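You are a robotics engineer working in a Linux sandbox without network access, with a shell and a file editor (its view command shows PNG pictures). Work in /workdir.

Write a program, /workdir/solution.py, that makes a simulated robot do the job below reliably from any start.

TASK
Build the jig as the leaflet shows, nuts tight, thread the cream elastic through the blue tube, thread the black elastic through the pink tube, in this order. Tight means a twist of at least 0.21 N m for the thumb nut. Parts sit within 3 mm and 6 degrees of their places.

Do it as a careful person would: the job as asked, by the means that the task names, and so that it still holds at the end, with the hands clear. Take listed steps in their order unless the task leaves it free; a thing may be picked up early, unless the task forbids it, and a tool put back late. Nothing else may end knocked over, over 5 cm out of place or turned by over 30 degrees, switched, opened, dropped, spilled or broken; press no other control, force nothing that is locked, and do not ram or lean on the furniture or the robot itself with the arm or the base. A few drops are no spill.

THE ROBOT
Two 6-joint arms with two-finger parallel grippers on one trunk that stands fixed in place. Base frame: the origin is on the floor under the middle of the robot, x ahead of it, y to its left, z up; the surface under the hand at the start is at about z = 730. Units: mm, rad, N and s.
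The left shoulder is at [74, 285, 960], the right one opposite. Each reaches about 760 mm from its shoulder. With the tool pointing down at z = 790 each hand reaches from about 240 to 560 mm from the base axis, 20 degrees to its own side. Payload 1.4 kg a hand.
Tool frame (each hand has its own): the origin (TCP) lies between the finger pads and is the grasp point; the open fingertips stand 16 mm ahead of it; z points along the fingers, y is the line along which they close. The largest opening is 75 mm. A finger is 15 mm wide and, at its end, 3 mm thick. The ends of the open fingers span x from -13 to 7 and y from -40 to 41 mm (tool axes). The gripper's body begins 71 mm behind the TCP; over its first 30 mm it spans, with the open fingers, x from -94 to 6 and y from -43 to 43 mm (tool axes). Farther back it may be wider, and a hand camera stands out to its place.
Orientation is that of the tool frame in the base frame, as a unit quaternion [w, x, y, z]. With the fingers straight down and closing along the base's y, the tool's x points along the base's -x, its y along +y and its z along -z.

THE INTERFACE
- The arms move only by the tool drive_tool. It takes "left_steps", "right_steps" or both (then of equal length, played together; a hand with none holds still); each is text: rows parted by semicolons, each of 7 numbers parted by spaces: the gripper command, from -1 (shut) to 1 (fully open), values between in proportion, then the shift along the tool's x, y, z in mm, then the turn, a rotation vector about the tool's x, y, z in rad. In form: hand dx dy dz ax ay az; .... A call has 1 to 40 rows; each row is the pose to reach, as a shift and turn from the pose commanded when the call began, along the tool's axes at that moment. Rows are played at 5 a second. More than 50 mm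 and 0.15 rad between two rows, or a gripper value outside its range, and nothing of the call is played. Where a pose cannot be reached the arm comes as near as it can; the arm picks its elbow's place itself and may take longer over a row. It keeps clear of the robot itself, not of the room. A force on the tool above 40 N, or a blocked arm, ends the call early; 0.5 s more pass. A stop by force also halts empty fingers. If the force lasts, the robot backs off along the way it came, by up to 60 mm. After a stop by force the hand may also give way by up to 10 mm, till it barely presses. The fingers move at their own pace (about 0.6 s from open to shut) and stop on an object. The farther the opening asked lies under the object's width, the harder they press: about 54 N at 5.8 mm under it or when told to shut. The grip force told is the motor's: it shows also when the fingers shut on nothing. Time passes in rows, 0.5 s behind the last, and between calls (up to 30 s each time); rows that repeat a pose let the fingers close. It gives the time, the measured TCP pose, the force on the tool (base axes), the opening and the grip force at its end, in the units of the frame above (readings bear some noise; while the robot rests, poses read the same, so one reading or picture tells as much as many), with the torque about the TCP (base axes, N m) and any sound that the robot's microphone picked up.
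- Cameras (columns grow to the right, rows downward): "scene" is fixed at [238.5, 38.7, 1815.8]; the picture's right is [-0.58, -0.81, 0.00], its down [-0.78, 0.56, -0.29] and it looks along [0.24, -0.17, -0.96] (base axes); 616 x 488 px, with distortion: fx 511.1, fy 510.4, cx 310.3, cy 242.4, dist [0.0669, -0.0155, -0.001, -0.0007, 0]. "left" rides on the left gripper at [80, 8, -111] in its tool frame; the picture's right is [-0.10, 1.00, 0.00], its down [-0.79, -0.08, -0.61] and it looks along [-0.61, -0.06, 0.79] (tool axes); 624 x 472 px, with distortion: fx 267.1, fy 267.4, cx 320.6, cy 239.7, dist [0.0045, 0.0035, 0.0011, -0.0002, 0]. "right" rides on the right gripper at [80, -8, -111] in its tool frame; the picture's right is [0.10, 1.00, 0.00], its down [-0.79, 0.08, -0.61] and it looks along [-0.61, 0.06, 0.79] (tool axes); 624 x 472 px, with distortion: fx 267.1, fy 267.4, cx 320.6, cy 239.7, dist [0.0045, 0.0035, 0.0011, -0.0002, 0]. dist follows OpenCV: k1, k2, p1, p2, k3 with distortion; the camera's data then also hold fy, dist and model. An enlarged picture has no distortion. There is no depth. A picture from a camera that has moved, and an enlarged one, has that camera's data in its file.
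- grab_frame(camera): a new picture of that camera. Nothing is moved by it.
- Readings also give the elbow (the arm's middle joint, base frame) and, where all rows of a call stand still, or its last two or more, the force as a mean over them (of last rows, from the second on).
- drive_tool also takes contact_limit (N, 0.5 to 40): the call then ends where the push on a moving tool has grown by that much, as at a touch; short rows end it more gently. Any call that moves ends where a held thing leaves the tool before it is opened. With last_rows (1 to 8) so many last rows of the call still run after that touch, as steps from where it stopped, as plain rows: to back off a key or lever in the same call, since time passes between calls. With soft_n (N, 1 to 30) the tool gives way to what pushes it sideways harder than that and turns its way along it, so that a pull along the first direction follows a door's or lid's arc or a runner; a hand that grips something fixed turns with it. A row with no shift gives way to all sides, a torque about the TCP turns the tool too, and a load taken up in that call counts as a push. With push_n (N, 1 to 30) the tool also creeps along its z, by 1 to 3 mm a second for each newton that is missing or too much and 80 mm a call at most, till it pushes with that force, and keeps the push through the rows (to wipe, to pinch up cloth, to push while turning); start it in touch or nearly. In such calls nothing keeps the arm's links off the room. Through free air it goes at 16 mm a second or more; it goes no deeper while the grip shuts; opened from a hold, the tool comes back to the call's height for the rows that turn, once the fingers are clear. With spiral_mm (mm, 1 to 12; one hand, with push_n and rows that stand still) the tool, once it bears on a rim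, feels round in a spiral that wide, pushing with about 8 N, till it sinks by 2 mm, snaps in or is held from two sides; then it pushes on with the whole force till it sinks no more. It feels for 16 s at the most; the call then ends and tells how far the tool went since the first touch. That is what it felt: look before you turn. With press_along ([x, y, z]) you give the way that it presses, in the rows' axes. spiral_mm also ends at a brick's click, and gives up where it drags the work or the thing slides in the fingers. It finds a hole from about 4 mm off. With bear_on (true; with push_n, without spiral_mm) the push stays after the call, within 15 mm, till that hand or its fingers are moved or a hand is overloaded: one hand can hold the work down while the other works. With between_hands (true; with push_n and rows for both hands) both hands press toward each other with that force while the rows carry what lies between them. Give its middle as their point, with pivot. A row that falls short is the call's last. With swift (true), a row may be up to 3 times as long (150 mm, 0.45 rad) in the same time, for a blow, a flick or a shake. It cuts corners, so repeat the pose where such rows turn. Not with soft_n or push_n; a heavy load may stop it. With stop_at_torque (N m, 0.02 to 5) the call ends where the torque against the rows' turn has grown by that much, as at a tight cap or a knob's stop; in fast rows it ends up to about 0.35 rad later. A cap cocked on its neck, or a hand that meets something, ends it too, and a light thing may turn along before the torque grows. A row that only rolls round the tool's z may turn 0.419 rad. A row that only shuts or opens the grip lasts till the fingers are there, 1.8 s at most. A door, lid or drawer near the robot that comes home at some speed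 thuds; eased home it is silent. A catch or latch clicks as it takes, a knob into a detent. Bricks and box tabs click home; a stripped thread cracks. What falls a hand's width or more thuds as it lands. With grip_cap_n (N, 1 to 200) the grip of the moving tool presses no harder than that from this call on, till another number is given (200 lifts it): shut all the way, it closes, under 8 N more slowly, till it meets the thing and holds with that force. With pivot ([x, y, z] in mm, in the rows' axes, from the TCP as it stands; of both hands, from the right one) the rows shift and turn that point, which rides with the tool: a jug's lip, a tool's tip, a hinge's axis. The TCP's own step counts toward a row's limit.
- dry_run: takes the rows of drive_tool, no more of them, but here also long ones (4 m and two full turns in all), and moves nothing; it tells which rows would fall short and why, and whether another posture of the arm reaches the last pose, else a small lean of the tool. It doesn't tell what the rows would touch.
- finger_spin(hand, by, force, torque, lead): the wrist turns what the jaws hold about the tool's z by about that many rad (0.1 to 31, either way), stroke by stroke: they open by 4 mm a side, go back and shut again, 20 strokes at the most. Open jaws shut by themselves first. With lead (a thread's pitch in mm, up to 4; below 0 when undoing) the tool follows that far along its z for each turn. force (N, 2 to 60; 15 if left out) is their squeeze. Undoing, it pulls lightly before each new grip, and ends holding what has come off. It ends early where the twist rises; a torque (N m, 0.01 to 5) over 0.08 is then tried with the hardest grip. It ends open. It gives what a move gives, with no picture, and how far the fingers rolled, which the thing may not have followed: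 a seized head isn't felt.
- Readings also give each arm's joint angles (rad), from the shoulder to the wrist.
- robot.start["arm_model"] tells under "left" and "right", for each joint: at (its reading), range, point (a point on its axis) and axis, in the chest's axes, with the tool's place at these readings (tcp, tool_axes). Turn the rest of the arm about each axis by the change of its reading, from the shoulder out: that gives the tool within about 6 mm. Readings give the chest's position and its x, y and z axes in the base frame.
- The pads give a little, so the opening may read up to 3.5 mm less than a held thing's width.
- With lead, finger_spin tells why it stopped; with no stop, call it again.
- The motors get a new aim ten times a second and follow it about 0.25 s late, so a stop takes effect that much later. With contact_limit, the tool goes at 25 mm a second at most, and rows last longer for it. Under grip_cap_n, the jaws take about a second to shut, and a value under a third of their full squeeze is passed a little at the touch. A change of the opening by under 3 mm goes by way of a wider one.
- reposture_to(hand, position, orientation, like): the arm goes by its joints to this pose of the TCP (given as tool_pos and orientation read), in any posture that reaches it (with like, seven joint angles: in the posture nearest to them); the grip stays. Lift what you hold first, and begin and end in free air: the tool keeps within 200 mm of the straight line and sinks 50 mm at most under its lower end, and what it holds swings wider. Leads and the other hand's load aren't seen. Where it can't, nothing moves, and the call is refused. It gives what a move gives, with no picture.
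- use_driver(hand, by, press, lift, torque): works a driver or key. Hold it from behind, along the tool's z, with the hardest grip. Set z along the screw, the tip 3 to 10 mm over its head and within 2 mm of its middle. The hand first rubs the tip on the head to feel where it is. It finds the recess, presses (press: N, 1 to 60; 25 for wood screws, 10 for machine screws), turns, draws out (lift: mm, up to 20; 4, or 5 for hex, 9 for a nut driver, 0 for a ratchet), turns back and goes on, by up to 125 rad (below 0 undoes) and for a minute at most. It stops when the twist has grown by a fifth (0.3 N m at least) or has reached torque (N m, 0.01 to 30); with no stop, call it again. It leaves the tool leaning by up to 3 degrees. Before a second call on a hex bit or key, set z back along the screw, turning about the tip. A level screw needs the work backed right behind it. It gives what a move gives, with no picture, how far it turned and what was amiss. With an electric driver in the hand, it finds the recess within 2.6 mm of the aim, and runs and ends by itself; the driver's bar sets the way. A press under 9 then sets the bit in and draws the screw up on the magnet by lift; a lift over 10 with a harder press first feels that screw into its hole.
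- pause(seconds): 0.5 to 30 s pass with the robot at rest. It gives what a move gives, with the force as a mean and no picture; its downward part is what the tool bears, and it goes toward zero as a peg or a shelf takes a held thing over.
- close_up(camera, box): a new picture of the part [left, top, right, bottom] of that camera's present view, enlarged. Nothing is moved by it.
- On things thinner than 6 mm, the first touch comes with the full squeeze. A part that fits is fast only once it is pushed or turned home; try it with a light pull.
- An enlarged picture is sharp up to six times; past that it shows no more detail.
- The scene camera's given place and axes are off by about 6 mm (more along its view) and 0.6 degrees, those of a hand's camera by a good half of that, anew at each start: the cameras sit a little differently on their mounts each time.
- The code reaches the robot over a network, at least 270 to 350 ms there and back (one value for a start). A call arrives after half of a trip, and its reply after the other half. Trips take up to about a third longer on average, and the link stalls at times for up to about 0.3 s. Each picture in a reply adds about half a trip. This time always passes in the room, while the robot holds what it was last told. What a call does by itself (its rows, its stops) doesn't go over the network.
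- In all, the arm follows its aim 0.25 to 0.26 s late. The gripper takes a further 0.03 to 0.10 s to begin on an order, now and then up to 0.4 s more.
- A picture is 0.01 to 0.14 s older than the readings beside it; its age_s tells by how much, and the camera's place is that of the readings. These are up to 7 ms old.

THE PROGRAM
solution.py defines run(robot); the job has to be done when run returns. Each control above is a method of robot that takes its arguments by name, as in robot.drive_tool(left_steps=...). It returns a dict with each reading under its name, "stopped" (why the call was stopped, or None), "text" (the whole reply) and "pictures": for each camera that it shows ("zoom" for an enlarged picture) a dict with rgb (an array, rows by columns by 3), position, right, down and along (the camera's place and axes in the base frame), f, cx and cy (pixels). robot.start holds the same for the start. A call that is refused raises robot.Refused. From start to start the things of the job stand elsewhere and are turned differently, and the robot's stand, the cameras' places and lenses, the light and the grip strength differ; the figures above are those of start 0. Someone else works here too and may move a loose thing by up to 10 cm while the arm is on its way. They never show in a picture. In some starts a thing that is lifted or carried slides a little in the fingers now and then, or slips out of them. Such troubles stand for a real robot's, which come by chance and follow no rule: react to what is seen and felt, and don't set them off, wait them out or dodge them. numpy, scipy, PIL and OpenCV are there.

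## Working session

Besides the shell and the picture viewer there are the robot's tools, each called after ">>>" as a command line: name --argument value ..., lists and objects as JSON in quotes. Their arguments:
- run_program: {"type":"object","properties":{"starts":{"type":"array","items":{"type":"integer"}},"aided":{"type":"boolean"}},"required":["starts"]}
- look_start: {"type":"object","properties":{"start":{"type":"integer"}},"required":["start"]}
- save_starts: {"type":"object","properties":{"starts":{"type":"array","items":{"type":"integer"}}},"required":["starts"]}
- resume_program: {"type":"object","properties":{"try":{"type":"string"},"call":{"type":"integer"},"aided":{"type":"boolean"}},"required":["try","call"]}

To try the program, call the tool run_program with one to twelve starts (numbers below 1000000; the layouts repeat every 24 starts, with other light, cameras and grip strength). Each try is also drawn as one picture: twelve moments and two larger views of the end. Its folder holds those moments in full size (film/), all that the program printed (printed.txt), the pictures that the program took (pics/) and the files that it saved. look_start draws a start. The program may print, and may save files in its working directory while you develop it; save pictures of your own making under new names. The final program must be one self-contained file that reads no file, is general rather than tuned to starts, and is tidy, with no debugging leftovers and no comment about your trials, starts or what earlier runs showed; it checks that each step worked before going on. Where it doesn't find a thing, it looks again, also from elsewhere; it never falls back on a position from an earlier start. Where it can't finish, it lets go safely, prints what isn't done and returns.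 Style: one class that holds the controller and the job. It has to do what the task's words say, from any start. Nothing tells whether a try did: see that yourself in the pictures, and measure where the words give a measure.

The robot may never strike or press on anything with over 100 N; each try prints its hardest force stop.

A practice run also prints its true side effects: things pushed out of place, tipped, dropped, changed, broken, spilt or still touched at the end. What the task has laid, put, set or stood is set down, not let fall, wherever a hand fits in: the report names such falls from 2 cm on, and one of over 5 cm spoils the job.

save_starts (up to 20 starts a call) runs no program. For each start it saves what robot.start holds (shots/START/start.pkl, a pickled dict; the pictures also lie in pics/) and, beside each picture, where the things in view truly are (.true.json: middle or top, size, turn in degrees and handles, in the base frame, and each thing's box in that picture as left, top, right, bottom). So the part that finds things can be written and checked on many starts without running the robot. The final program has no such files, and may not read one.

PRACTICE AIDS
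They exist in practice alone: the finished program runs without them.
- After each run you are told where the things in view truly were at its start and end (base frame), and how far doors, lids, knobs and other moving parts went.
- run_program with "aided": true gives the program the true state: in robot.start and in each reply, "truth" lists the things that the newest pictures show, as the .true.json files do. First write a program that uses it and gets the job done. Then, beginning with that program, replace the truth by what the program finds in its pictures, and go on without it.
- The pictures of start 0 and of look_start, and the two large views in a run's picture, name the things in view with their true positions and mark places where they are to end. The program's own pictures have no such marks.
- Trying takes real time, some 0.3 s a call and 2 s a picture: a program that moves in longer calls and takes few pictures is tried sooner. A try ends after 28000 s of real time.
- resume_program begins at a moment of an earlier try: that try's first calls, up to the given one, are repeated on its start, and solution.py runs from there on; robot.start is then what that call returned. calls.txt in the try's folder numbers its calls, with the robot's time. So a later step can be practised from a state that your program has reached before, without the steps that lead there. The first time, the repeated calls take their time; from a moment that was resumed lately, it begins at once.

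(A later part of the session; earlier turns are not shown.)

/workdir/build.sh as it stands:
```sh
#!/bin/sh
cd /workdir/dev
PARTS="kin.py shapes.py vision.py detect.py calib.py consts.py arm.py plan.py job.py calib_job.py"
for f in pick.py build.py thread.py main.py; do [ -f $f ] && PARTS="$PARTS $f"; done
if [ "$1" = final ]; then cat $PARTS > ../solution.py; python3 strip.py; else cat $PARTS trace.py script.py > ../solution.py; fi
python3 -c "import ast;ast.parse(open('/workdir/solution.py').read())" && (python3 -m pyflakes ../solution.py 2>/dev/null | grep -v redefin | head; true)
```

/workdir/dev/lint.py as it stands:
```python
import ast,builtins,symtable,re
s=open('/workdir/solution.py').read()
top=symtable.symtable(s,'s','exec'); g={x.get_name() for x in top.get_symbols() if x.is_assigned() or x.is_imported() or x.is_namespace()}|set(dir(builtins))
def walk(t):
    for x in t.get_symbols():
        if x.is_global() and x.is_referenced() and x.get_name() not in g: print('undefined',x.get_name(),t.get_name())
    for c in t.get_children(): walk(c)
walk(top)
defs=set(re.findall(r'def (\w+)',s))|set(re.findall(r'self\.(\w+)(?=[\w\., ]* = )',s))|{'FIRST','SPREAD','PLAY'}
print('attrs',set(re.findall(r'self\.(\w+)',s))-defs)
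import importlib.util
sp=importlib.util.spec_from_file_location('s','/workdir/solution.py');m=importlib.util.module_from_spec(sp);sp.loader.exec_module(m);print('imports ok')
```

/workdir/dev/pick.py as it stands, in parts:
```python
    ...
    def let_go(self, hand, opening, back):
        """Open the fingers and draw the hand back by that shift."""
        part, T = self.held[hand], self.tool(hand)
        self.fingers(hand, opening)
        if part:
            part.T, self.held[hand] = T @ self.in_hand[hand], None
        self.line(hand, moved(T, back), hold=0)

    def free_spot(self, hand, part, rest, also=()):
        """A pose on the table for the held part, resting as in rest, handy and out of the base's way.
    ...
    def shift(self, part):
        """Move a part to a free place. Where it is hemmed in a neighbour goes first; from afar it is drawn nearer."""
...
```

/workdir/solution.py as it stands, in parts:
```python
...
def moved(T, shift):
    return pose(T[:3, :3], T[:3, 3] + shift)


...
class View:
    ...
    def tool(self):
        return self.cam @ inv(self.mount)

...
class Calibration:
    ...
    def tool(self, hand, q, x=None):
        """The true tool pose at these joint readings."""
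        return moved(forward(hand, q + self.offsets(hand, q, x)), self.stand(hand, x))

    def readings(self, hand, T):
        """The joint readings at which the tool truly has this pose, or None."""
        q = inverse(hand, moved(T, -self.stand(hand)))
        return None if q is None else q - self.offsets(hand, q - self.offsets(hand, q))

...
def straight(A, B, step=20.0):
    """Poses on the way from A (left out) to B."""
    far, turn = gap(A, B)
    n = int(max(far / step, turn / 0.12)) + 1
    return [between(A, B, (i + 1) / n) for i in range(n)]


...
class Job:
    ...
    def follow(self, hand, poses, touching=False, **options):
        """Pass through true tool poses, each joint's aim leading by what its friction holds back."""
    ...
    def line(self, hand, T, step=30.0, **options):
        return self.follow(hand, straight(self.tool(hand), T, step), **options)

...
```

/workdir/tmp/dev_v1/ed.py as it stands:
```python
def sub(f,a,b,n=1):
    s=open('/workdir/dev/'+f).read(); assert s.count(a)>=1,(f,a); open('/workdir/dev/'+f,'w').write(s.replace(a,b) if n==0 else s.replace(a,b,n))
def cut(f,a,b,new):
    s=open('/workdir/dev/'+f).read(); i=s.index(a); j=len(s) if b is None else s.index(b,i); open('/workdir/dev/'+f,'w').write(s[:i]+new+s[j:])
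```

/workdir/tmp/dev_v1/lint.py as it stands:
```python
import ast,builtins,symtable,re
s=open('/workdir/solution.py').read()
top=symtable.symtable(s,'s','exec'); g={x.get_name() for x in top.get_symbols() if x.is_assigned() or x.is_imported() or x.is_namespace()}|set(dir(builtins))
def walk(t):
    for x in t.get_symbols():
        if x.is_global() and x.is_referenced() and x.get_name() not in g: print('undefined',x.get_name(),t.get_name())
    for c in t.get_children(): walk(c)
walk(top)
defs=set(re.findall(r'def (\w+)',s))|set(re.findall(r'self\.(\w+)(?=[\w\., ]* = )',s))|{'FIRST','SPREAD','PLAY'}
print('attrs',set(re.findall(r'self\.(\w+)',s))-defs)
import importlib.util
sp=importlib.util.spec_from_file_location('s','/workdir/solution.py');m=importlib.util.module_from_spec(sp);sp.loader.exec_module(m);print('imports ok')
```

>>> run_program --starts '[84,85,86,135,88,89,90,91,92,93,94,95]' --aided true

```text
start 84: the program ran to its end; ended at 1431 s after 595 calls; force stops 0; side effects: none; picture: runs/042_start84/film.png
truly, at the start (base frame, mm): jig base middle [573.0, -130.0, 782.0], turned -79.0 degrees; bunched blue tube middle [355.0, -310.0, 754.0], turned -33.0 degrees; guide pipe middle [492.0, -274.0, 774.0], turned -64.0 degrees; clamp bar middle [569.0, -602.0, 736.0], turned -153.0 degrees; bunched pink tube middle [430.0, -162.0, 754.0], turned 43.0 degrees; guide pipe middle [592.0, -364.0, 774.0], turned 19.0 degrees; clamp bar middle [423.0, -599.0, 736.0], turned 116.0 degrees; thumb nut middle [640.0, -416.0, 738.0], turned -45.0 degrees; thumb nut middle [678.0, -258.0, 738.0], turned 148.0 degrees; cream elastic middle [421.0, 263.0, 732.0]; blue tube top [355.0, -310.0, 754.0], turned -33.0 degrees; black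 elastic middle [627.0, 242.0, 732.0]; pink tube top [430.0, -162.0, 754.0], turned 43.0 degrees; bodkin middle [413.0, 124.0, 732.0], turned -84.0 degrees; bodkin middle [587.0, 109.0, 732.0], turned -97.0 degrees
truly, at the end (base frame, mm): jig base middle [430.0, -118.0, 782.0], turned 93.0 degrees; bunched blue tube middle [475.0, -114.0, 787.0], turned 3.0 degrees; guide pipe middle [475.0, -114.0, 787.0], turned -177.0 degrees; clamp bar middle [432.0, -152.0, 805.0], turned -87.0 degrees; bunched pink tube middle [385.0, -118.0, 787.0], turned 3.0 degrees; guide pipe middle [385.0, -119.0, 787.0], turned 3.0 degrees; clamp bar middle [428.0, -84.0, 805.0], turned 93.0 degrees; thumb nut middle [428.0, -83.0, 819.0], turned -170.0 degrees; thumb nut middle [432.0, -152.0, 819.0], turned 20.0 degrees; cream elastic middle [478.0, -110.0, 764.0]; blue tube top [475.0, -114.0, 787.0], turned 3.0 degrees; black elastic middle [390.0, -116.0, 764.0]; pink tube top [385.0, -118.0, 787.0], turned 3.0 degrees; bodkin middle [399.0, -292.0, 740.0], turned -87.0 degrees; bodkin middle [487.0, -288.0, 745.0], turned -87.0 degrees

start 85: the program ran to its end; ended at 1221 s after 536 calls; force stops 0; side effects: none; picture: runs/042_start85/film.png
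truly, at the start (base frame, mm): jig base middle [474.0, -227.0, 782.0], turned 102.0 degrees; bunched blue tube middle [733.0, -291.0, 754.0], turned 136.0 degrees; guide pipe middle [670.0, -451.0, 774.0], turned -175.0 degrees; clamp bar middle [389.0, -402.0, 736.0], turned 175.0 degrees; bunched pink tube middle [464.0, -354.0, 754.0], turned -137.0 degrees; guide pipe middle [293.0, -398.0, 774.0], turned 30.0 degrees; clamp bar middle [547.0, -402.0, 736.0], turned 11.0 degrees; thumb nut middle [525.0, -553.0, 738.0], turned -68.0 degrees; thumb nut middle [417.0, -540.0, 738.0], turned -31.0 degrees; cream elastic middle [392.0, 205.0, 733.0]; blue tube top [733.0, -291.0, 754.0], turned 136.0 degrees; black elastic middle [387.0, 247.0, 689.0]; pink tube top [464.0, -354.0, 754.0], turned -137.0 degrees; bodkin middle [361.0, 75.0, 732.0], turned -105.0 degrees; bodkin middle [451.0, 113.0, 739.0], turned -57.0 degrees
truly, at the end (base frame, mm): jig base middle [388.0, -211.0, 782.0], turned 96.0 degrees; bunched blue tube middle [433.0, -204.0, 788.0], turned 6.0 degrees; guide pipe middle [344.0, -214.0, 787.0], turned -174.0 degrees; clamp bar middle [384.0, -176.0, 805.0], turned -83.0 degrees; bunched pink tube middle [344.0, -214.0, 788.0], turned -174.0 degrees; guide pipe middle [433.0, -204.0, 787.0], turned 6.0 degrees; clamp bar middle [391.0, -245.0, 805.0], turned 97.0 degrees; thumb nut middle [392.0, -245.0, 819.0], turned 63.0 degrees; thumb nut middle [385.0, -176.0, 819.0], turned 160.0 degrees; cream elastic middle [436.0, -202.0, 763.0]; blue tube top [433.0, -204.0, 788.0], turned 6.0 degrees; black elastic middle [347.0, -214.0, 762.0]; pink tube top [344.0, -214.0, 788.0], turned -174.0 degrees; bodkin middle [367.0, -383.0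, 732.0], turned -82.0 degrees; bodkin middle [456.0, -377.0, 740.0], turned -84.0 degrees

start 86: the program ran to its end; ended at 1223 s after 528 calls; force stops 0; side effects: none; picture: runs/042_start86/film.png
truly, at the start (base frame, mm): jig base middle [587.0, -184.0, 782.0], turned -93.0 degrees; bunched blue tube middle [395.0, -78.0, 754.0], turned -107.0 degrees; guide pipe middle [575.0, -389.0, 774.0], turned 38.0 degrees; clamp bar middle [440.0, -369.0, 736.0], turned 155.0 degrees; bunched pink tube middle [688.0, -472.0, 754.0], turned 56.0 degrees; guide pipe middle [709.0, -269.0, 774.0], turned -101.0 degrees; clamp bar middle [437.0, -541.0, 736.0], turned -107.0 degrees; thumb nut middle [369.0, -172.0, 738.0], turned 139.0 degrees; thumb nut middle [352.0, -343.0, 738.0], turned 37.0 degrees; cream elastic middle [508.0, 280.0, 731.0]; blue tube top [395.0, -78.0, 754.0], turned -107.0 degrees; black elastic middle [521.0, 228.0, 735.0]; pink tube top [688.0, -472.0, 754.0], turned 56.0 degrees; bodkin middle [433.0, 162.0, 732.0], turned -110.0 degrees; bodkin middle [567.0, 118.0, 732.0], turned -65.0 degrees
truly, at the end (base frame, mm): jig base middle [396.0, -219.0, 782.0], turned -82.0 degrees; bunched blue tube middle [351.0, -227.0, 788.0], turned -172.0 degrees; guide pipe middle [351.0, -226.0, 787.0], turned 8.0 degrees; clamp bar middle [399.0, -253.0, 805.0], turned -82.0 degrees; bunched pink tube middle [440.0, -215.0, 787.0], turned 8.0 degrees; guide pipe middle [440.0, -214.0, 787.0], turned 8.0 degrees; clamp bar middle [391.0, -186.0, 805.0], turned -82.0 degrees; thumb nut middle [391.0, -185.0, 819.0], turned -66.0 degrees; thumb nut middle [400.0, -253.0, 819.0], turned -114.0 degrees; cream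 elastic middle [356.0, -222.0, 764.0]; blue tube top [351.0, -227.0, 788.0], turned -172.0 degrees; black elastic middle [443.0, -208.0, 763.0]; pink tube top [440.0, -215.0, 787.0], turned 8.0 degrees; bodkin middle [380.0, -397.0, 743.0], turned -82.0 degrees; bodkin middle [464.0, -383.0, 741.0], turned -82.0 degrees

start 135: the program ran to its end; ended at 1434 s after 607 calls; force stops 0; side effects: none; picture: runs/042_start135/film.png
truly, at the start (base frame, mm): jig base middle [493.0, 392.0, 782.0], turned -24.0 degrees; bunched blue tube middle [521.0, 223.0, 754.0], turned -97.0 degrees; guide pipe middle [679.0, 132.0, 774.0], turned -159.0 degrees; clamp bar middle [771.0, 339.0, 736.0], turned -151.0 degrees; bunched pink tube middle [435.0, 153.0, 754.0], turned -162.0 degrees; guide pipe middle [513.0, -20.0, 774.0], turned 16.0 degrees; clamp bar middle [590.0, 137.0, 736.0], turned -52.0 degrees; thumb nut middle [352.0, 325.0, 738.0], turned -25.0 degrees; thumb nut middle [658.0, -15.0, 738.0], turned -92.0 degrees; cream elastic middle [100.0, 535.0, 732.0]; blue tube top [521.0, 223.0, 754.0], turned -97.0 degrees; black elastic middle [176.0, 556.0, 732.0]; pink tube top [435.0, 153.0, 754.0], turned -162.0 degrees; kettle switch middle [308.0, -503.0, 898.0], turned to 0.0 degrees (shut 0.0, open 14.0); kettle middle [394.0, -554.0, 974.0], turned -135.0 degrees; kettle base middle [416.0, -532.0, 871.0], turned -135.0 degrees
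truly, at the end (base frame, mm): jig base middle [440.0, 247.0, 782.0], turned -71.0 degrees; bunched blue tube middle [399.0, 231.0, 788.0], turned 19.0 degrees; guide pipe middle [483.0, 260.0, 787.0], turned -161.0 degrees; clamp bar middle [429.0, 279.0, 805.0], turned -71.0 degrees; bunched pink tube middle [483.0, 260.0, 787.0], turned 19.0 degrees; guide pipe middle [398.0, 231.0, 787.0], turned -161.0 degrees; clamp bar middle [451.0, 214.0, 805.0], turned -71.0 degrees; thumb nut middle [451.0, 214.0, 819.0], turned 106.0 degrees; thumb nut middle [429.0, 279.0, 819.0], turned -109.0 degrees; cream elastic middle [400.0, 230.0, 763.0]; blue tube top [399.0, 231.0, 788.0], turned 19.0 degrees; black elastic middle [477.0, 261.0, 763.0]; pink tube top [483.0, 260.0, 787.0], turned 19.0 degrees; kettle middle [394.0, -554.0, 974.0], turned -135.0 degrees; kettle base middle [416.0, -532.0, 871.0], turned -135.0 degrees; bodkin middle [460.0, 69.0, 732.0], turned -71.0 degrees
truly, parts that move: kettle switch turns from 0 (shut) to 14 (open) degrees: 0 at the start, 0 to 0 on the way, 0 at the end; kettle lid turns from 0 (shut) to 82 (open) degrees: -0 at the start, -0 to -0 on the way, -0 at the end

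start 88: the program ran to its end; ended at 1312 s after 557 calls; force stops 0; side effects: none; picture: runs/042_start88/film.png
truly, at the start (base frame, mm): jig base middle [517.0, -145.0, 782.0], turned 81.0 degrees; bunched blue tube middle [370.0, -202.0, 754.0], turned -12.0 degrees; guide pipe middle [662.0, -467.0, 774.0], turned 4.0 degrees; clamp bar middle [521.0, -430.0, 736.0], turned -83.0 degrees; bunched pink tube middle [386.0, -398.0, 754.0], turned -26.0 degrees; guide pipe middle [672.0, -375.0, 774.0], turned -177.0 degrees; clamp bar middle [746.0, -324.0, 736.0], turned 8.0 degrees; thumb nut middle [671.0, -274.0, 738.0], turned 176.0 degrees; thumb nut middle [435.0, -324.0, 738.0], turned -32.0 degrees; cream elastic middle [490.0, 204.0, 736.0]; blue tube top [370.0, -202.0, 754.0], turned -12.0 degrees; black elastic middle [514.0, 229.0, 735.0]; pink tube top [386.0, -398.0, 754.0], turned -26.0 degrees; bodkin middle [452.0, 80.0, 744.0], turned -93.0 degrees; bodkin middle [525.0, 160.0, 740.0], turned -73.0 degrees
truly, at the end (base frame, mm): jig base middle [425.0, -176.0, 782.0], turned 87.0 degrees; bunched blue tube middle [470.0, -177.0, 788.0], turned 177.0 degrees; guide pipe middle [380.0, -172.0, 787.0], turned -3.0 degrees; clamp bar middle [426.0, -142.0, 805.0], turned -93.0 degrees; bunched pink tube middle [381.0, -171.0, 788.0], turned -3.0 degrees; guide pipe middle [470.0, -177.0, 787.0], turned 177.0 degrees; clamp bar middle [423.0, -210.0, 805.0], turned 87.0 degrees; thumb nut middle [423.0, -210.0, 819.0], turned -86.0 degrees; thumb nut middle [427.0, -141.0, 819.0], turned 148.0 degrees; cream elastic middle [473.0, -177.0, 762.0]; blue tube top [470.0, -177.0, 788.0], turned 177.0 degrees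; black elastic middle [380.0, -165.0, 764.0]; pink tube top [381.0, -171.0, 788.0], turned -3.0 degrees; bodkin middle [373.0, -346.0, 746.0], turned -94.0 degrees; bodkin middle [464.0, -349.0, 732.0], turned -94.0 degrees

start 89: the program ran to its end; ended at 1278 s after 521 calls; force stops 0; side effects: none; picture: runs/042_start89/film.png
truly, at the start (base frame, mm): jig base middle [554.0, -179.0, 782.0], turned 72.0 degrees; bunched blue tube middle [311.0, -397.0, 754.0], turned -144.0 degrees; guide pipe middle [498.0, -468.0, 774.0], turned 85.0 degrees; clamp bar middle [534.0, -392.0, 736.0], turned -103.0 degrees; bunched pink tube middle [403.0, -195.0, 754.0], turned 129.0 degrees; guide pipe middle [481.0, -545.0, 774.0], turned -130.0 degrees; clamp bar middle [494.0, -623.0, 736.0], turned -59.0 degrees; thumb nut middle [429.0, -400.0, 738.0], turned -43.0 degrees; thumb nut middle [546.0, -307.0, 738.0], turned -86.0 degrees; cream elastic middle [405.0, 292.0, 727.0]; blue tube top [311.0, -397.0, 754.0], turned -144.0 degrees; black elastic middle [628.0, 241.0, 732.0]; pink tube top [403.0, -195.0, 754.0], turned 129.0 degrees; bodkin middle [427.0, 157.0, 740.0], turned -73.0 degrees; kettle base middle [-82.0, -720.0, 871.0], turned 180.0 degrees; kettle switch middle [-138.0, -623.0, 898.0], turned to 0.0 degrees (shut 0.0, open 14.0)
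truly, at the end (base frame, mm): jig base middle [430.0, -143.0, 782.0], turned 94.0 degrees; bunched blue tube middle [474.0, -138.0, 787.0], turned -176.0 degrees; guide pipe middle [474.0, -139.0, 787.0], turned 4.0 degrees; clamp bar middle [427.0, -109.0, 805.0], turned -86.0 degrees; bunched pink tube middle [385.0, -144.0, 788.0], turned -176.0 degrees; guide pipe middle [385.0, -145.0, 787.0], turned -176.0 degrees; clamp bar middle [433.0, -177.0, 805.0], turned -86.0 degrees; thumb nut middle [427.0, -108.0, 819.0], turned 113.0 degrees; thumb nut middle [432.0, -177.0, 819.0], turned 41.0 degrees; cream elastic middle [477.0, -135.0, 764.0]; blue tube top [474.0, -138.0, 787.0], turned -176.0 degrees; black elastic middle [390.0, -137.0, 764.0]; pink tube top [385.0, -144.0, 788.0], turned -176.0 degrees; bodkin middle [400.0, -316.0, 745.0], turned -86.0 degrees; bodkin middle [485.0, -312.0, 741.0], turned -86.0 degrees
truly, parts that move: kettle switch turns from 0 (shut) to 14 (open) degrees: 0 at the start, 0 to 0 on the way, 0 at the end

start 90: the program ran to its end; ended at 1313 s after 561 calls; force stops 0; side effects: none; picture: runs/042_start90/film.png
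truly, at the start (base frame, mm): jig base middle [554.0, -183.0, 782.0], turned -134.0 degrees; bunched blue tube middle [332.0, -557.0, 754.0], turned -31.0 degrees; guide pipe middle [523.0, -543.0, 774.0], turned -159.0 degrees; clamp bar middle [361.0, -129.0, 736.0], turned -55.0 degrees; bunched pink tube middle [414.0, -472.0, 754.0], turned 160.0 degrees; guide pipe middle [387.0, -398.0, 774.0], turned -140.0 degrees; clamp bar middle [671.0, -389.0, 736.0], turned 12.0 degrees; thumb nut middle [422.0, -632.0, 738.0], turned -127.0 degrees; thumb nut middle [421.0, -347.0, 738.0], turned -170.0 degrees; cream elastic middle [449.0, 241.0, 727.0]; blue tube top [332.0, -557.0, 754.0], turned -31.0 degrees; black elastic middle [445.0, 203.0, 732.0]; pink tube top [414.0, -472.0, 754.0], turned 160.0 degrees; bodkin middle [395.0, 115.0, 739.0], turned -105.0 degrees; bodkin middle [462.0, 77.0, 742.0], turned -74.0 degrees
truly, at the end (base frame, mm): jig base middle [373.0, -180.0, 782.0], turned -74.0 degrees; bunched blue tube middle [329.0, -193.0, 788.0], turned 16.0 degrees; guide pipe middle [416.0, -168.0, 787.0], turned 16.0 degrees; clamp bar middle [382.0, -213.0, 805.0], turned -73.0 degrees; bunched pink tube middle [416.0, -169.0, 788.0], turned 16.0 degrees; guide pipe middle [330.0, -193.0, 787.0], turned -164.0 degrees; clamp bar middle [362.0, -148.0, 805.0], turned 106.0 degrees; thumb nut middle [363.0, -146.0, 819.0], turned 27.0 degrees; thumb nut middle [382.0, -213.0, 819.0], turned -13.0 degrees; cream elastic middle [334.0, -193.0, 762.0]; blue tube top [329.0, -193.0, 788.0], turned 16.0 degrees; black elastic middle [418.0, -162.0, 763.0]; pink tube top [416.0, -169.0, 788.0], turned 16.0 degrees; bodkin middle [382.0, -357.0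, 732.0], turned -74.0 degrees; bodkin middle [466.0, -331.0, 743.0], turned -74.0 degrees

start 91: the program ran to its end; ended at 1298 s after 562 calls; force stops 0; side effects: none; picture: runs/042_start91/film.png
truly, at the start (base frame, mm): jig base middle [497.0, -210.0, 782.0], turned -172.0 degrees; bunched blue tube middle [501.0, -361.0, 754.0], turned 149.0 degrees; guide pipe middle [623.0, -325.0, 774.0], turned 110.0 degrees; clamp bar middle [444.0, -502.0, 736.0], turned -67.0 degrees; bunched pink tube middle [287.0, -446.0, 754.0], turned 122.0 degrees; guide pipe middle [337.0, -336.0, 774.0], turned 109.0 degrees; clamp bar middle [713.0, -462.0, 736.0], turned 83.0 degrees; thumb nut middle [427.0, -420.0, 738.0], turned -115.0 degrees; thumb nut middle [499.0, -624.0, 738.0], turned 28.0 degrees; cream elastic middle [392.0, 204.0, 732.0]; blue tube top [501.0, -361.0, 754.0], turned 149.0 degrees; black elastic middle [531.0, 120.0, 732.0]; pink tube top [287.0, -446.0, 754.0], turned 122.0 degrees; bodkin middle [356.0, 70.0, 732.0], turned -95.0 degrees; bodkin middle [523.0, -18.0, 732.0], turned -84.0 degrees
truly, at the end (base frame, mm): jig base middle [400.0, -196.0, 782.0], turned 114.0 degrees; bunched blue tube middle [440.0, -176.0, 787.0], turned -156.0 degrees; guide pipe middle [358.0, -213.0, 787.0], turned 24.0 degrees; clamp bar middle [386.0, -164.0, 805.0], turned -65.0 degrees; bunched pink tube middle [358.0, -212.0, 787.0], turned -156.0 degrees; guide pipe middle [440.0, -176.0, 787.0], turned -156.0 degrees; clamp bar middle [414.0, -226.0, 805.0], turned 114.0 degrees; thumb nut middle [386.0, -164.0, 819.0], turned 59.0 degrees; thumb nut middle [414.0, -227.0, 819.0], turned -84.0 degrees; cream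 elastic middle [442.0, -174.0, 762.0]; blue tube top [440.0, -176.0, 787.0], turned -156.0 degrees; black elastic middle [359.0, -208.0, 764.0]; pink tube top [358.0, -212.0, 787.0], turned -156.0 degrees; bodkin middle [428.0, -371.0, 741.0], turned -66.0 degrees; bodkin middle [510.0, -330.0, 732.0], turned -64.0 degrees

start 92: the program ran to its end; ended at 1250 s after 532 calls; force stops 0; side effects: none; picture: runs/042_start92/film.png
truly, at the start (base frame, mm): jig base middle [570.0, -112.0, 782.0], turned 104.0 degrees; bunched blue tube middle [374.0, -147.0, 754.0], turned -109.0 degrees; guide pipe middle [616.0, -415.0, 774.0], turned 28.0 degrees; clamp bar middle [411.0, -442.0, 736.0], turned -88.0 degrees; bunched pink tube middle [565.0, -351.0, 754.0], turned 64.0 degrees; guide pipe middle [550.0, -578.0, 774.0], turned -163.0 degrees; clamp bar middle [660.0, -268.0, 736.0], turned -144.0 degrees; thumb nut middle [443.0, -305.0, 738.0], turned 131.0 degrees; thumb nut middle [422.0, -240.0, 738.0], turned 57.0 degrees; cream elastic middle [451.0, 215.0, 732.0]; blue tube top [374.0, -147.0, 754.0], turned -109.0 degrees; black elastic middle [613.0, 246.0, 732.0]; pink tube top [565.0, -351.0, 754.0], turned 64.0 degrees; bodkin middle [419.0, 80.0, 734.0], turned -92.0 degrees; bodkin middle [559.0, 118.0, 732.0], turned -103.0 degrees
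truly, at the end (base frame, mm): jig base middle [435.0, -135.0, 782.0], turned 93.0 degrees; bunched blue tube middle [479.0, -131.0, 788.0], turned -177.0 degrees; guide pipe middle [389.0, -136.0, 788.0], turned 3.0 degrees; clamp bar middle [432.0, -100.0, 806.0], turned -87.0 degrees; bunched pink tube middle [390.0, -136.0, 788.0], turned 3.0 degrees; guide pipe middle [479.0, -131.0, 787.0], turned -177.0 degrees; clamp bar middle [437.0, -169.0, 806.0], turned -86.0 degrees; thumb nut middle [437.0, -170.0, 820.0], turned -9.0 degrees; thumb nut middle [433.0, -101.0, 820.0], turned 31.0 degrees; cream elastic middle [483.0, -128.0, 763.0]; blue tube top [479.0, -131.0, 788.0], turned -177.0 degrees; black elastic middle [392.0, -131.0, 764.0]; pink tube top [390.0, -136.0, 788.0], turned 3.0 degrees; bodkin middle [402.0, -307.0, 742.0], turned -88.0 degrees; bodkin middle [491.0, -299.0, 734.0], turned -86.0 degrees

start 93: the program ran to its end; ended at 1305 s after 561 calls; force stops 0; side effects: none; picture: runs/042_start93/film.png
truly, at the start (base frame, mm): jig base middle [627.0, -135.0, 782.0], turned 177.0 degrees; bunched blue tube middle [569.0, -351.0, 754.0], turned 75.0 degrees; guide pipe middle [631.0, -538.0, 774.0], turned -178.0 degrees; clamp bar middle [566.0, -450.0, 736.0], turned -85.0 degrees; bunched pink tube middle [374.0, -194.0, 754.0], turned -23.0 degrees; guide pipe middle [637.0, -324.0, 774.0], turned 20.0 degrees; clamp bar middle [448.0, -497.0, 736.0], turned 153.0 degrees; thumb nut middle [508.0, -255.0, 738.0], turned -162.0 degrees; thumb nut middle [550.0, -594.0, 738.0], turned -71.0 degrees; cream elastic middle [437.0, 147.0, 733.0]; blue tube top [569.0, -351.0, 754.0], turned 75.0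 degrees; black elastic middle [455.0, 197.0, 732.0]; pink tube top [374.0, -194.0, 754.0], turned -23.0 degrees; bodkin middle [429.0, 9.0, 744.0], turned -84.0 degrees; bodkin middle [503.0, 71.0, 743.0], turned -62.0 degrees
truly, at the end (base frame, mm): jig base middle [401.0, -170.0, 782.0], turned 97.0 degrees; bunched blue tube middle [445.0, -163.0, 788.0], turned 7.0 degrees; guide pipe middle [357.0, -175.0, 787.0], turned -173.0 degrees; clamp bar middle [405.0, -204.0, 805.0], turned -83.0 degrees; bunched pink tube middle [357.0, -174.0, 788.0], turned -173.0 degrees; guide pipe middle [446.0, -164.0, 787.0], turned 7.0 degrees; clamp bar middle [398.0, -136.0, 805.0], turned -83.0 degrees; thumb nut middle [397.0, -136.0, 819.0], turned 36.0 degrees; thumb nut middle [406.0, -204.0, 819.0], turned 170.0 degrees; cream elastic middle [446.0, -160.0, 764.0]; blue tube top [445.0, -163.0, 788.0], turned 7.0 degrees; black elastic middle [361.0, -170.0, 764.0]; pink tube top [357.0, -174.0, 788.0], turned -173.0 degrees; bodkin middle [381.0, -345.0, 743.0], turned -83.0 degrees; bodkin middle [469.0, -337.0, 744.0], turned -83.0 degrees

start 94: the program ran to its end; ended at 1388 s after 605 calls; force stops 0; side effects: none; picture: runs/042_start94/film.png
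truly, at the start (base frame, mm): jig base middle [534.0, -188.0, 782.0], turned -143.0 degrees; bunched blue tube middle [766.0, -324.0, 754.0], turned -170.0 degrees; guide pipe middle [496.0, -514.0, 774.0], turned -53.0 degrees; clamp bar middle [305.0, -184.0, 736.0], turned 56.0 degrees; bunched pink tube middle [314.0, -348.0, 754.0], turned -76.0 degrees; guide pipe middle [425.0, -469.0, 774.0], turned -81.0 degrees; clamp bar middle [398.0, -232.0, 736.0], turned -8.0 degrees; thumb nut middle [562.0, -443.0, 738.0], turned -108.0 degrees; thumb nut middle [370.0, -526.0, 738.0], turned -154.0 degrees; cream elastic middle [437.0, 235.0, 730.0]; blue tube top [766.0, -324.0, 754.0], turned -170.0 degrees; black elastic middle [612.0, 169.0, 732.0]; pink tube top [314.0, -348.0, 754.0], turned -76.0 degrees; bodkin middle [389.0, 105.0, 740.0], turned -105.0 degrees; bodkin middle [534.0, 55.0, 732.0], turned -115.0 degrees
truly, at the end (base frame, mm): jig base middle [463.0, -150.0, 782.0], turned 97.0 degrees; bunched blue tube middle [507.0, -143.0, 788.0], turned -173.0 degrees; guide pipe middle [418.0, -153.0, 788.0], turned 7.0 degrees; clamp bar middle [458.0, -115.0, 806.0], turned 97.0 degrees; bunched pink tube middle [419.0, -153.0, 788.0], turned -173.0 degrees; guide pipe middle [508.0, -144.0, 787.0], turned -173.0 degrees; clamp bar middle [466.0, -183.0, 806.0], turned 97.0 degrees; thumb nut middle [467.0, -184.0, 820.0], turned 62.0 degrees; thumb nut middle [459.0, -116.0, 820.0], turned 86.0 degrees; cream elastic middle [510.0, -139.0, 763.0]; blue tube top [507.0, -143.0, 788.0], turned -173.0 degrees; black elastic middle [423.0, -149.0, 764.0]; pink tube top [419.0, -153.0, 788.0], turned -173.0 degrees; bodkin middle [444.0,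 -324.0, 743.0], turned -84.0 degrees; bodkin middle [532.0, -314.0, 740.0], turned -83.0 degrees

start 95: the program ran to its end; ended at 1221 s after 513 calls; force stops 0; side effects: none; picture: runs/042_start95/film.png
truly, at the start (base frame, mm): jig base middle [434.0, -223.0, 782.0], turned 92.0 degrees; bunched blue tube middle [336.0, -492.0, 754.0], turned -141.0 degrees; guide pipe middle [525.0, -374.0, 774.0], turned 106.0 degrees; clamp bar middle [667.0, -437.0, 736.0], turned 139.0 degrees; bunched pink tube middle [585.0, -579.0, 754.0], turned 119.0 degrees; guide pipe middle [472.0, -565.0, 774.0], turned 108.0 degrees; clamp bar middle [421.0, -556.0, 736.0], turned 175.0 degrees; thumb nut middle [375.0, -328.0, 738.0], turned -41.0 degrees; thumb nut middle [353.0, -419.0, 738.0], turned 123.0 degrees; cream elastic middle [399.0, 235.0, 730.0]; blue tube top [336.0, -492.0, 754.0], turned -141.0 degrees; black elastic middle [514.0, 167.0, 732.0]; pink tube top [585.0, -579.0, 754.0], turned 119.0 degrees; bodkin middle [383.0, 98.0, 741.0], turned -88.0 degrees; bodkin middle [532.0, 30.0, 732.0], turned -73.0 degrees
truly, at the end (base frame, mm): jig base middle [402.0, -209.0, 782.0], turned 88.0 degrees; bunched blue tube middle [446.0, -210.0, 788.0], turned 178.0 degrees; guide pipe middle [447.0, -209.0, 787.0], turned -2.0 degrees; clamp bar middle [401.0, -244.0, 805.0], turned 88.0 degrees; bunched pink tube middle [357.0, -206.0, 788.0], turned 178.0 degrees; guide pipe middle [357.0, -206.0, 787.0], turned 178.0 degrees; clamp bar middle [404.0, -175.0, 805.0], turned -91.0 degrees; thumb nut middle [400.0, -243.0, 819.0], turned 151.0 degrees; thumb nut middle [403.0, -174.0, 819.0], turned -83.0 degrees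; cream elastic middle [450.0, -205.0, 763.0]; blue tube top [446.0, -210.0, 788.0], turned 178.0 degrees; black elastic middle [359.0, -202.0, 763.0]; pink tube top [357.0, -206.0, 788.0], turned 178.0 degrees; bodkin middle [351.0, -364.0, 732.0], turned -93.0 degrees; bodkin middle [443.0, -382.0, 742.0], turned -92.0 degrees
```

```bash
cd /workdir; python3 dev/final.py 042; for d in runs/042_*; do echo "== $d"; grep -E '!!|BUG|Not done|built and' $d/log.txt | cut -c1-170 | head -20; done
```

```text
tart135 blue 2.1(1.8), pipe 1.8(1.7), bar 1.2/0, pink 2.0(1.7), pipe 1.5(1.5), bar 1.1/0, nut 0.7, nut 0.8 | ['0.36 0.40 0.47', '0.36 0.38 0.43']
start84 blue 1.9(1.6), pipe 1.7(1.6), bar 1.1/0, pink 2.6(2.4), pipe 1.4(1.4), bar 1.1/0, nut 0.8, nut 0.7 | ['0.38 0.39 0.38', '0.37 0.45 0.53']
start85 blue 2.3(2.3), pipe 1.9(1.6), bar 1.3/1, pink 1.9(1.6), pipe 2.4(2.3), bar 1.2/1, nut 0.7, nut 1.0 | ['0.34 0.37 0.45', '0.35 0.40 0.44']
start86 blue 1.8(1.7), pipe 1.0(0.7), bar 2.1/0, pink 2.5(2.2), pipe 1.5(1.2), bar 1.5/0, nut 0.6, nut 1.0 | ['0.36 0.38 0.43', '0.39 0.42 0.53']
start88 blue 1.4(1.4), pipe 1.7(1.6), bar 1.4/0, pink 2.8(2.7), pipe 1.4(1.4), bar 1.1/0, nut 0.7, nut 0.8 | ['0.38 0.36 0.48', '0.36 0.36 0.40']
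start89 blue 2.3(1.9), pipe 1.3(0.9), bar 1.2/0, pink 2.1(2.1), pipe 1.2(1.1), bar 1.2/0, nut 1.0, nut 0.8 | ['0.36 0.38 0.44', '0.41 0.50 0.42']
start90 blue 1.0(0.4), pipe 0.7(0.3), bar 1.1/1, pink 1.4(1.3), pipe 0.8(0.6), bar 2.1/0, nut 1.1, nut 0.7 | ['0.34 0.40 0.41', '0.42 0.43 0.53']
start91 blue 2.3(2.0), pipe 1.7(1.6), bar 1.1/1, pink 2.7(2.5), pipe 2.1(2.0), bar 1.8/-0, nut 0.7, nut 0.7 | ['0.37 0.39 0.46', '0.36 0.37 0.45']
start92 blue 1.9(1.7), pipe 1.8(1.4), bar 1.3/0, pink 1.4(1.4), pipe 2.0(1.7), bar 0.5/1, nut 0.8, nut 0.7 | ['0.34 0.39 0.47', '0.36 0.34 0.44']
start93 blue 1.7(1.6), pipe 1.0(0.4), bar 1.0/0, pink 1.6(1.4), pipe 0.8(0.5), bar 1.6/0, nut 0.6, nut 1.0 | ['0.37 0.42 0.47', '0.45 0.47 0.53']
start94 blue 1.7(1.6), pipe 2.6(2.5), bar 1.1/0, pink 2.6(2.4), pipe 0.8(0.5), bar 1.7/0, nut 0.6, nut 0.6 | ['0.35 0.46 0.49', '0.38 0.39 0.43']
start95 blue 1.1(0.5), pipe 1.6(1.6), bar 1.1/0, pink 1.4(1.4), pipe 1.5(1.4), bar 1.4/1, nut 1.1, nut 0.8 | ['0.36 0.39 0.43', '0.39 0.43 0.54']
== runs/042_start135
1248.2 #515      !! line a pose is out of reach
1248.2 #515     !! let_go a pose is out of reach
1248.2 #515    !! draw a pose is out of reach
1248.2 #515   !! thread a pose is out of reach
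1359.4 #571      !! line a pose is out of reach
1359.4 #571     !! let_go a pose is out of reach
1359.4 #571    !! draw a pose is out of reach
1359.4 #571   !! thread a pose is out of reach
The jig is built and threaded.
== runs/042_start84
The jig is built and threaded.
== runs/042_start85
The jig is built and threaded.
== runs/042_start86
The jig is built and threaded.
== runs/042_start88
The jig is built and threaded.
== runs/042_start89
The jig is built and threaded.
== runs/042_start90
The jig is built and threaded.
== runs/042_start91
The jig is built and threaded.
== runs/042_start92
The jig is built and threaded.
== runs/042_start93
The jig is built and threaded.
== runs/042_start94
 419.7 #214       !! line the thumb nut slipped out of the fingers
 419.7 #214      !! close_on the thumb nut slipped out of the fingers
 419.7 #214     !! pick the thumb nut slipped out of the fingers
 419.7 #214    !! take the thumb nut slipped out of the fingers
 419.7 #214   !! screw_nut the thumb nut slipped out of the fingers
The jig is built and threaded.
== runs/042_start95
The jig is built and threaded.
```

```bash
cd /workdir; grep -n -B14 -A22 '1248.2 #515      !! line' runs/042_start135/log.txt | cut -c1-220
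```

```text
1190-1229.1 #507      lane_view -> v122
1191-1229.1 #507      watch [82.1 -1.  -7.8] [0.1 0.1] was [83.1  0.  -7. ] misfit 0.11
1192-1229.1 #507     watch_bodkin -> [7.1 -1.1 -7.9|z -0.00 -0.00 1.00]
1193-1234.8 #508     travel left [426.3 168.7 849.1|z 0.03 -0.09 -1.00] off [0.1 2.  1.1] 0.4deg F [-2.3  0.   0.4] w 22.50 -> None cpu 0.1
1194-1234.8 #508     lane_view left -45.00 [[92.1 -1.  -7.8]]
1195-1234.8 #509      look left v123 zoom 1.4 cpu 0.0
1196-1234.8 #509      base_in v123 0.30 -> [-0.3  0.1 -0.5 -0.4 -0.  -0.2] fit(0.84 n37 c0.10 [449.0 244.7 729.6|z 0.01 0.00 1.00]) cpu 0.2
1197-1234.8 #509     lane_view -> v123
1198-1234.8 #509     close_on left red@408,224 [426.4 169.2 788.9|z 0.03 -0.09 -1.00] [0. 0. 2.]
1199-1240.9 #512      fingers left 0 -> 7.20
1200-1242.3 #513      line left [426.4 169.2 790.9|z 0.03 -0.09 -1.00] off [-2.5  2.  -3.3] 0.7deg F [-0.2  0.  -0.9] w 7.20 -> True
1201-1242.3 #513     close_on -> True
1202-1246.8 #514     let_go left 26 [ 0.  0. 60.]
1203-1248.2 #515      fingers left 26 -> 26.10
1204:1248.2 #515      !! line a pose is out of reach
1205-1248.2 #515     !! let_go a pose is out of reach
1206-1248.2 #515    !! draw a pose is out of reach
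1207-1248.2 #515   !! thread a pose is out of reach
1208-a pose is out of reach
1209-1248.2 #515   free_hand right
1210-1248.2 #515   free_hand left
1211-1250.0 #516    line left [486.6 8.9 799.6|z 0.04 -0.10 -0.99] off [ -0.2   0.8 -11.1] 0.5deg F [ 2.3 -0.9  0.1] w 26.10 -> True
1212-1250.0 #516   thread -45.00
1213-1250.0 #516    park right
1214-1251.1 #517     travel right [304.9 -212.6 990.0|z 0.00 0.00 -1.00] off [-0.4  0.9 -1.7] 0.5deg F [-2.5 -1.1 -1.2] w 0.20 -> None cpu 0.0
1215-1251.1 #517    draw red@469,62 -45.00
1216-1251.1 #517     watch_bodkin left red@469,62 -45.00 [179.3 4.4 -39.7|z -0.02 -0.01 1.00] list5 (1.20,0.55) 2
1217-1251.1 #517      lane_view left -45.00 [[264.3   4.  -38.1]
1218- [ 94.3   4.8 -41.3]] 1.20
1219-1251.1 #517       viewpoint left [481.1 151.  773. ] 329.30 -2.81 1.20
1220-1255.2 #518        travel left [458.8 142.9 983.5|z 0.17 0.04 -0.98] off [0.2 1.5 4.8] 0.7deg F [ 2.2 -1.5  0.9] w 26.10 -> None cpu 0.1
1221-1255.2 #519       look left v124 zoom 1.7 cpu 0.0
1222-1255.2 #519       base_in v124 0.30 -> [-0.8 -0.4  0.6 -0.2 -0.4  0.2] fit(0.73 n154 c0.32 [448.0 245.9 730.5|z 0.00 0.01 1.00]) cpu 0.2
1223-1255.2 #519      lane_view -> v124
1224-1255.2 #519      lane_view left -45.00 [[264.3   4.  -38.1]
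1225- [ 94.3   4.8 -41.3]] 0.55
1226-1255.2 #519       viewpoint left [481.1 151.  773. ] 329.30 -2.81 0.55
```

View /workdir/runs/042_start135/film.png

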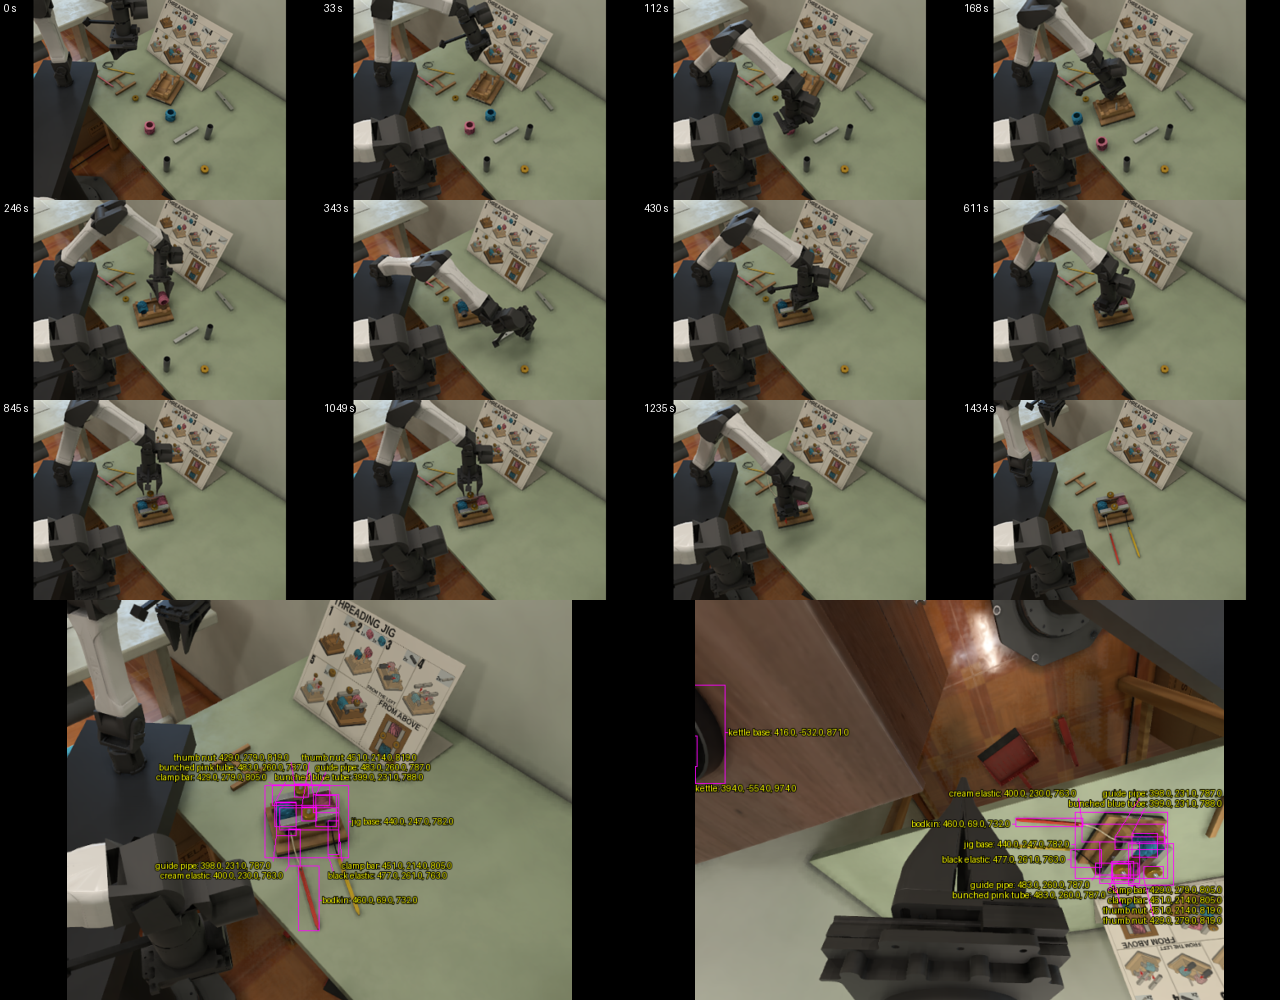

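```bash
cd /workdir/dev; python3 - <<'E'
from ed import *
sub('pick.py','''        """Open the fingers and draw the hand back by that shift."""
''','''        """Open the fingers and draw the hand back by that shift, as far as the arm reaches."""
''')
sub('pick.py','''        self.line(hand, moved(T, back), hold=0)

    def free_spot''','''        way = straight(self.tool(hand), moved(T, back), 30)
        self.follow(hand, [G for G in way if self.cal.readings(hand, G) is not None], hold=0)

    def free_spot''')
E
cd ..; ./build.sh final; python3 dev/lint.py; awk 'length>120' solution.py; cp solution.py tmp/final_v3.py; grep -n "say(\|DEV\|open(" solution.py; grep -n "#" solution.py | cut -c1-150; sed -n 1,40p solution.py; wc solution.py
```

```text
attrs set()
imports ok
19:# ---------------------------------------------------------------- geometry and the arms' kinematics
153:# ---------------------------------------------------------------- the parts' shapes
334:# A finger in slices along the tool's z: z, its back edge's x, its thickness.
371:# ---------------------------------------------------------------- pictures and model fitting
662:# ---------------------------------------------------------------- finding things
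925:# ---------------------------------------------------------------- self-calibration
1014:# Spots, in the table's axes, that a hand looks at to see the kit's side of the table, or the bodkins' side.
1017:# Places that the base is seen from, by the building arm and by the other: side and tilt (degrees), lean, distance.
1024:# A pipe's way into its tube, leg by leg: the x that its front has to pass, then three ways to get there, as stops of
1025:# the front (x, height over the axis, pitch). The last leg lifts the fingertips toward the top of the near rail.
1030:# How far from the jig's middle the arm has to reach to draw a bodkin out in one pull, and in two.
1032:DRAWN = 175  # from the jig's middle to that of a bodkin that has drawn its elastic through
1034:TIGHT = 0.33  # N m as read, which holds up to 0.1 N m of the wrist's own friction
1035:# How far a fitted part may be off its seat: spread of the fit, and shifts along its own z to begin from.
1042:# ---------------------------------------------------------------- the controller and the job
1044:# For each joint: how far friction holds it back either way, how far it jumps when it breaks free,
1045:# and the side from which it is brought to rest.
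1196:    # ------------------------------------------------------------ readings
1212:    # ------------------------------------------------------------ moving
1309:    # ------------------------------------------------------------ finding a way
1406:    # ------------------------------------------------------------ looking
1485:    # ------------------------------------------------------------ getting to know the table
1655:    # ------------------------------------------------------------ taking and setting down
1734:            # A nut that lies hub up shows nearly all the edges of one that lies hub down, but not the reverse.
1973:    # ------------------------------------------------------------ moving the base within reach
2113:    # ------------------------------------------------------------ building the jig
2376:                    # The stud's top, which the part rests on, tells how deep the part lies in the fingers.
2502:    # ------------------------------------------------------------ taking a bodkin
2662:    # ------------------------------------------------------------ threading
2840:    # ------------------------------------------------------------ the job as a whole
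"""Builds the threading jig and threads both elastics.

The arm nearer to the kit finds the parts with its hand camera, slides the base within reach, lays in the tubes
(blue at the FRONT label), slides the guide pipes through them, sets the bars and thumb nuts on the studs and
tightens the nuts. The left arm then pushes each bodkin into its pipe, guided by the right arm's camera, and the
arm that built the jig draws it through.
Parts are located by fitting their edges to the pictures, and each sight of the base corrects the arm's readings.

Units are mm and rad. Poses are 4 x 4 matrices, in the robot's base frame unless told otherwise.
"""
import copy

import cv2
import numpy as np
from scipy.optimize import least_squares
from scipy.spatial import cKDTree
from scipy.spatial.transform import Rotation

# ---------------------------------------------------------------- geometry and the arms' kinematics

TABLE = 730.0
UP = np.array([0.0, 0.0, 1.0])
SIDE = {"right": 1.0, "left": -1.0}
JOINT_LO = np.array([-2.583, -1.535, 0.035, -1.535, 0.035, -2.059])
JOINT_HI = np.array([3.019, 2.059, 3.054, 1.535, 3.106, 2.059])
TOOL_AT_ZERO = np.array([[0.0, 0.0, 1.0], [0.0, 1.0, 0.0], [-1.0, 0.0, 0.0]])
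UPPER, FORE, FORE_BEND = 264.0, np.hypot(245.0, 60.0), np.arctan2(60.0, 245.0)
WRIST_TO_TCP = np.array([44.0, 0.0, 166.3])


def unit(v):
    v = np.asarray(v, float)
    return v / np.linalg.norm(v)


def rot(v):
    return cv2.Rodrigues(np.asarray(v, float))[0]


def rotvec(R):
  2897  19637 151199 solution.py
```

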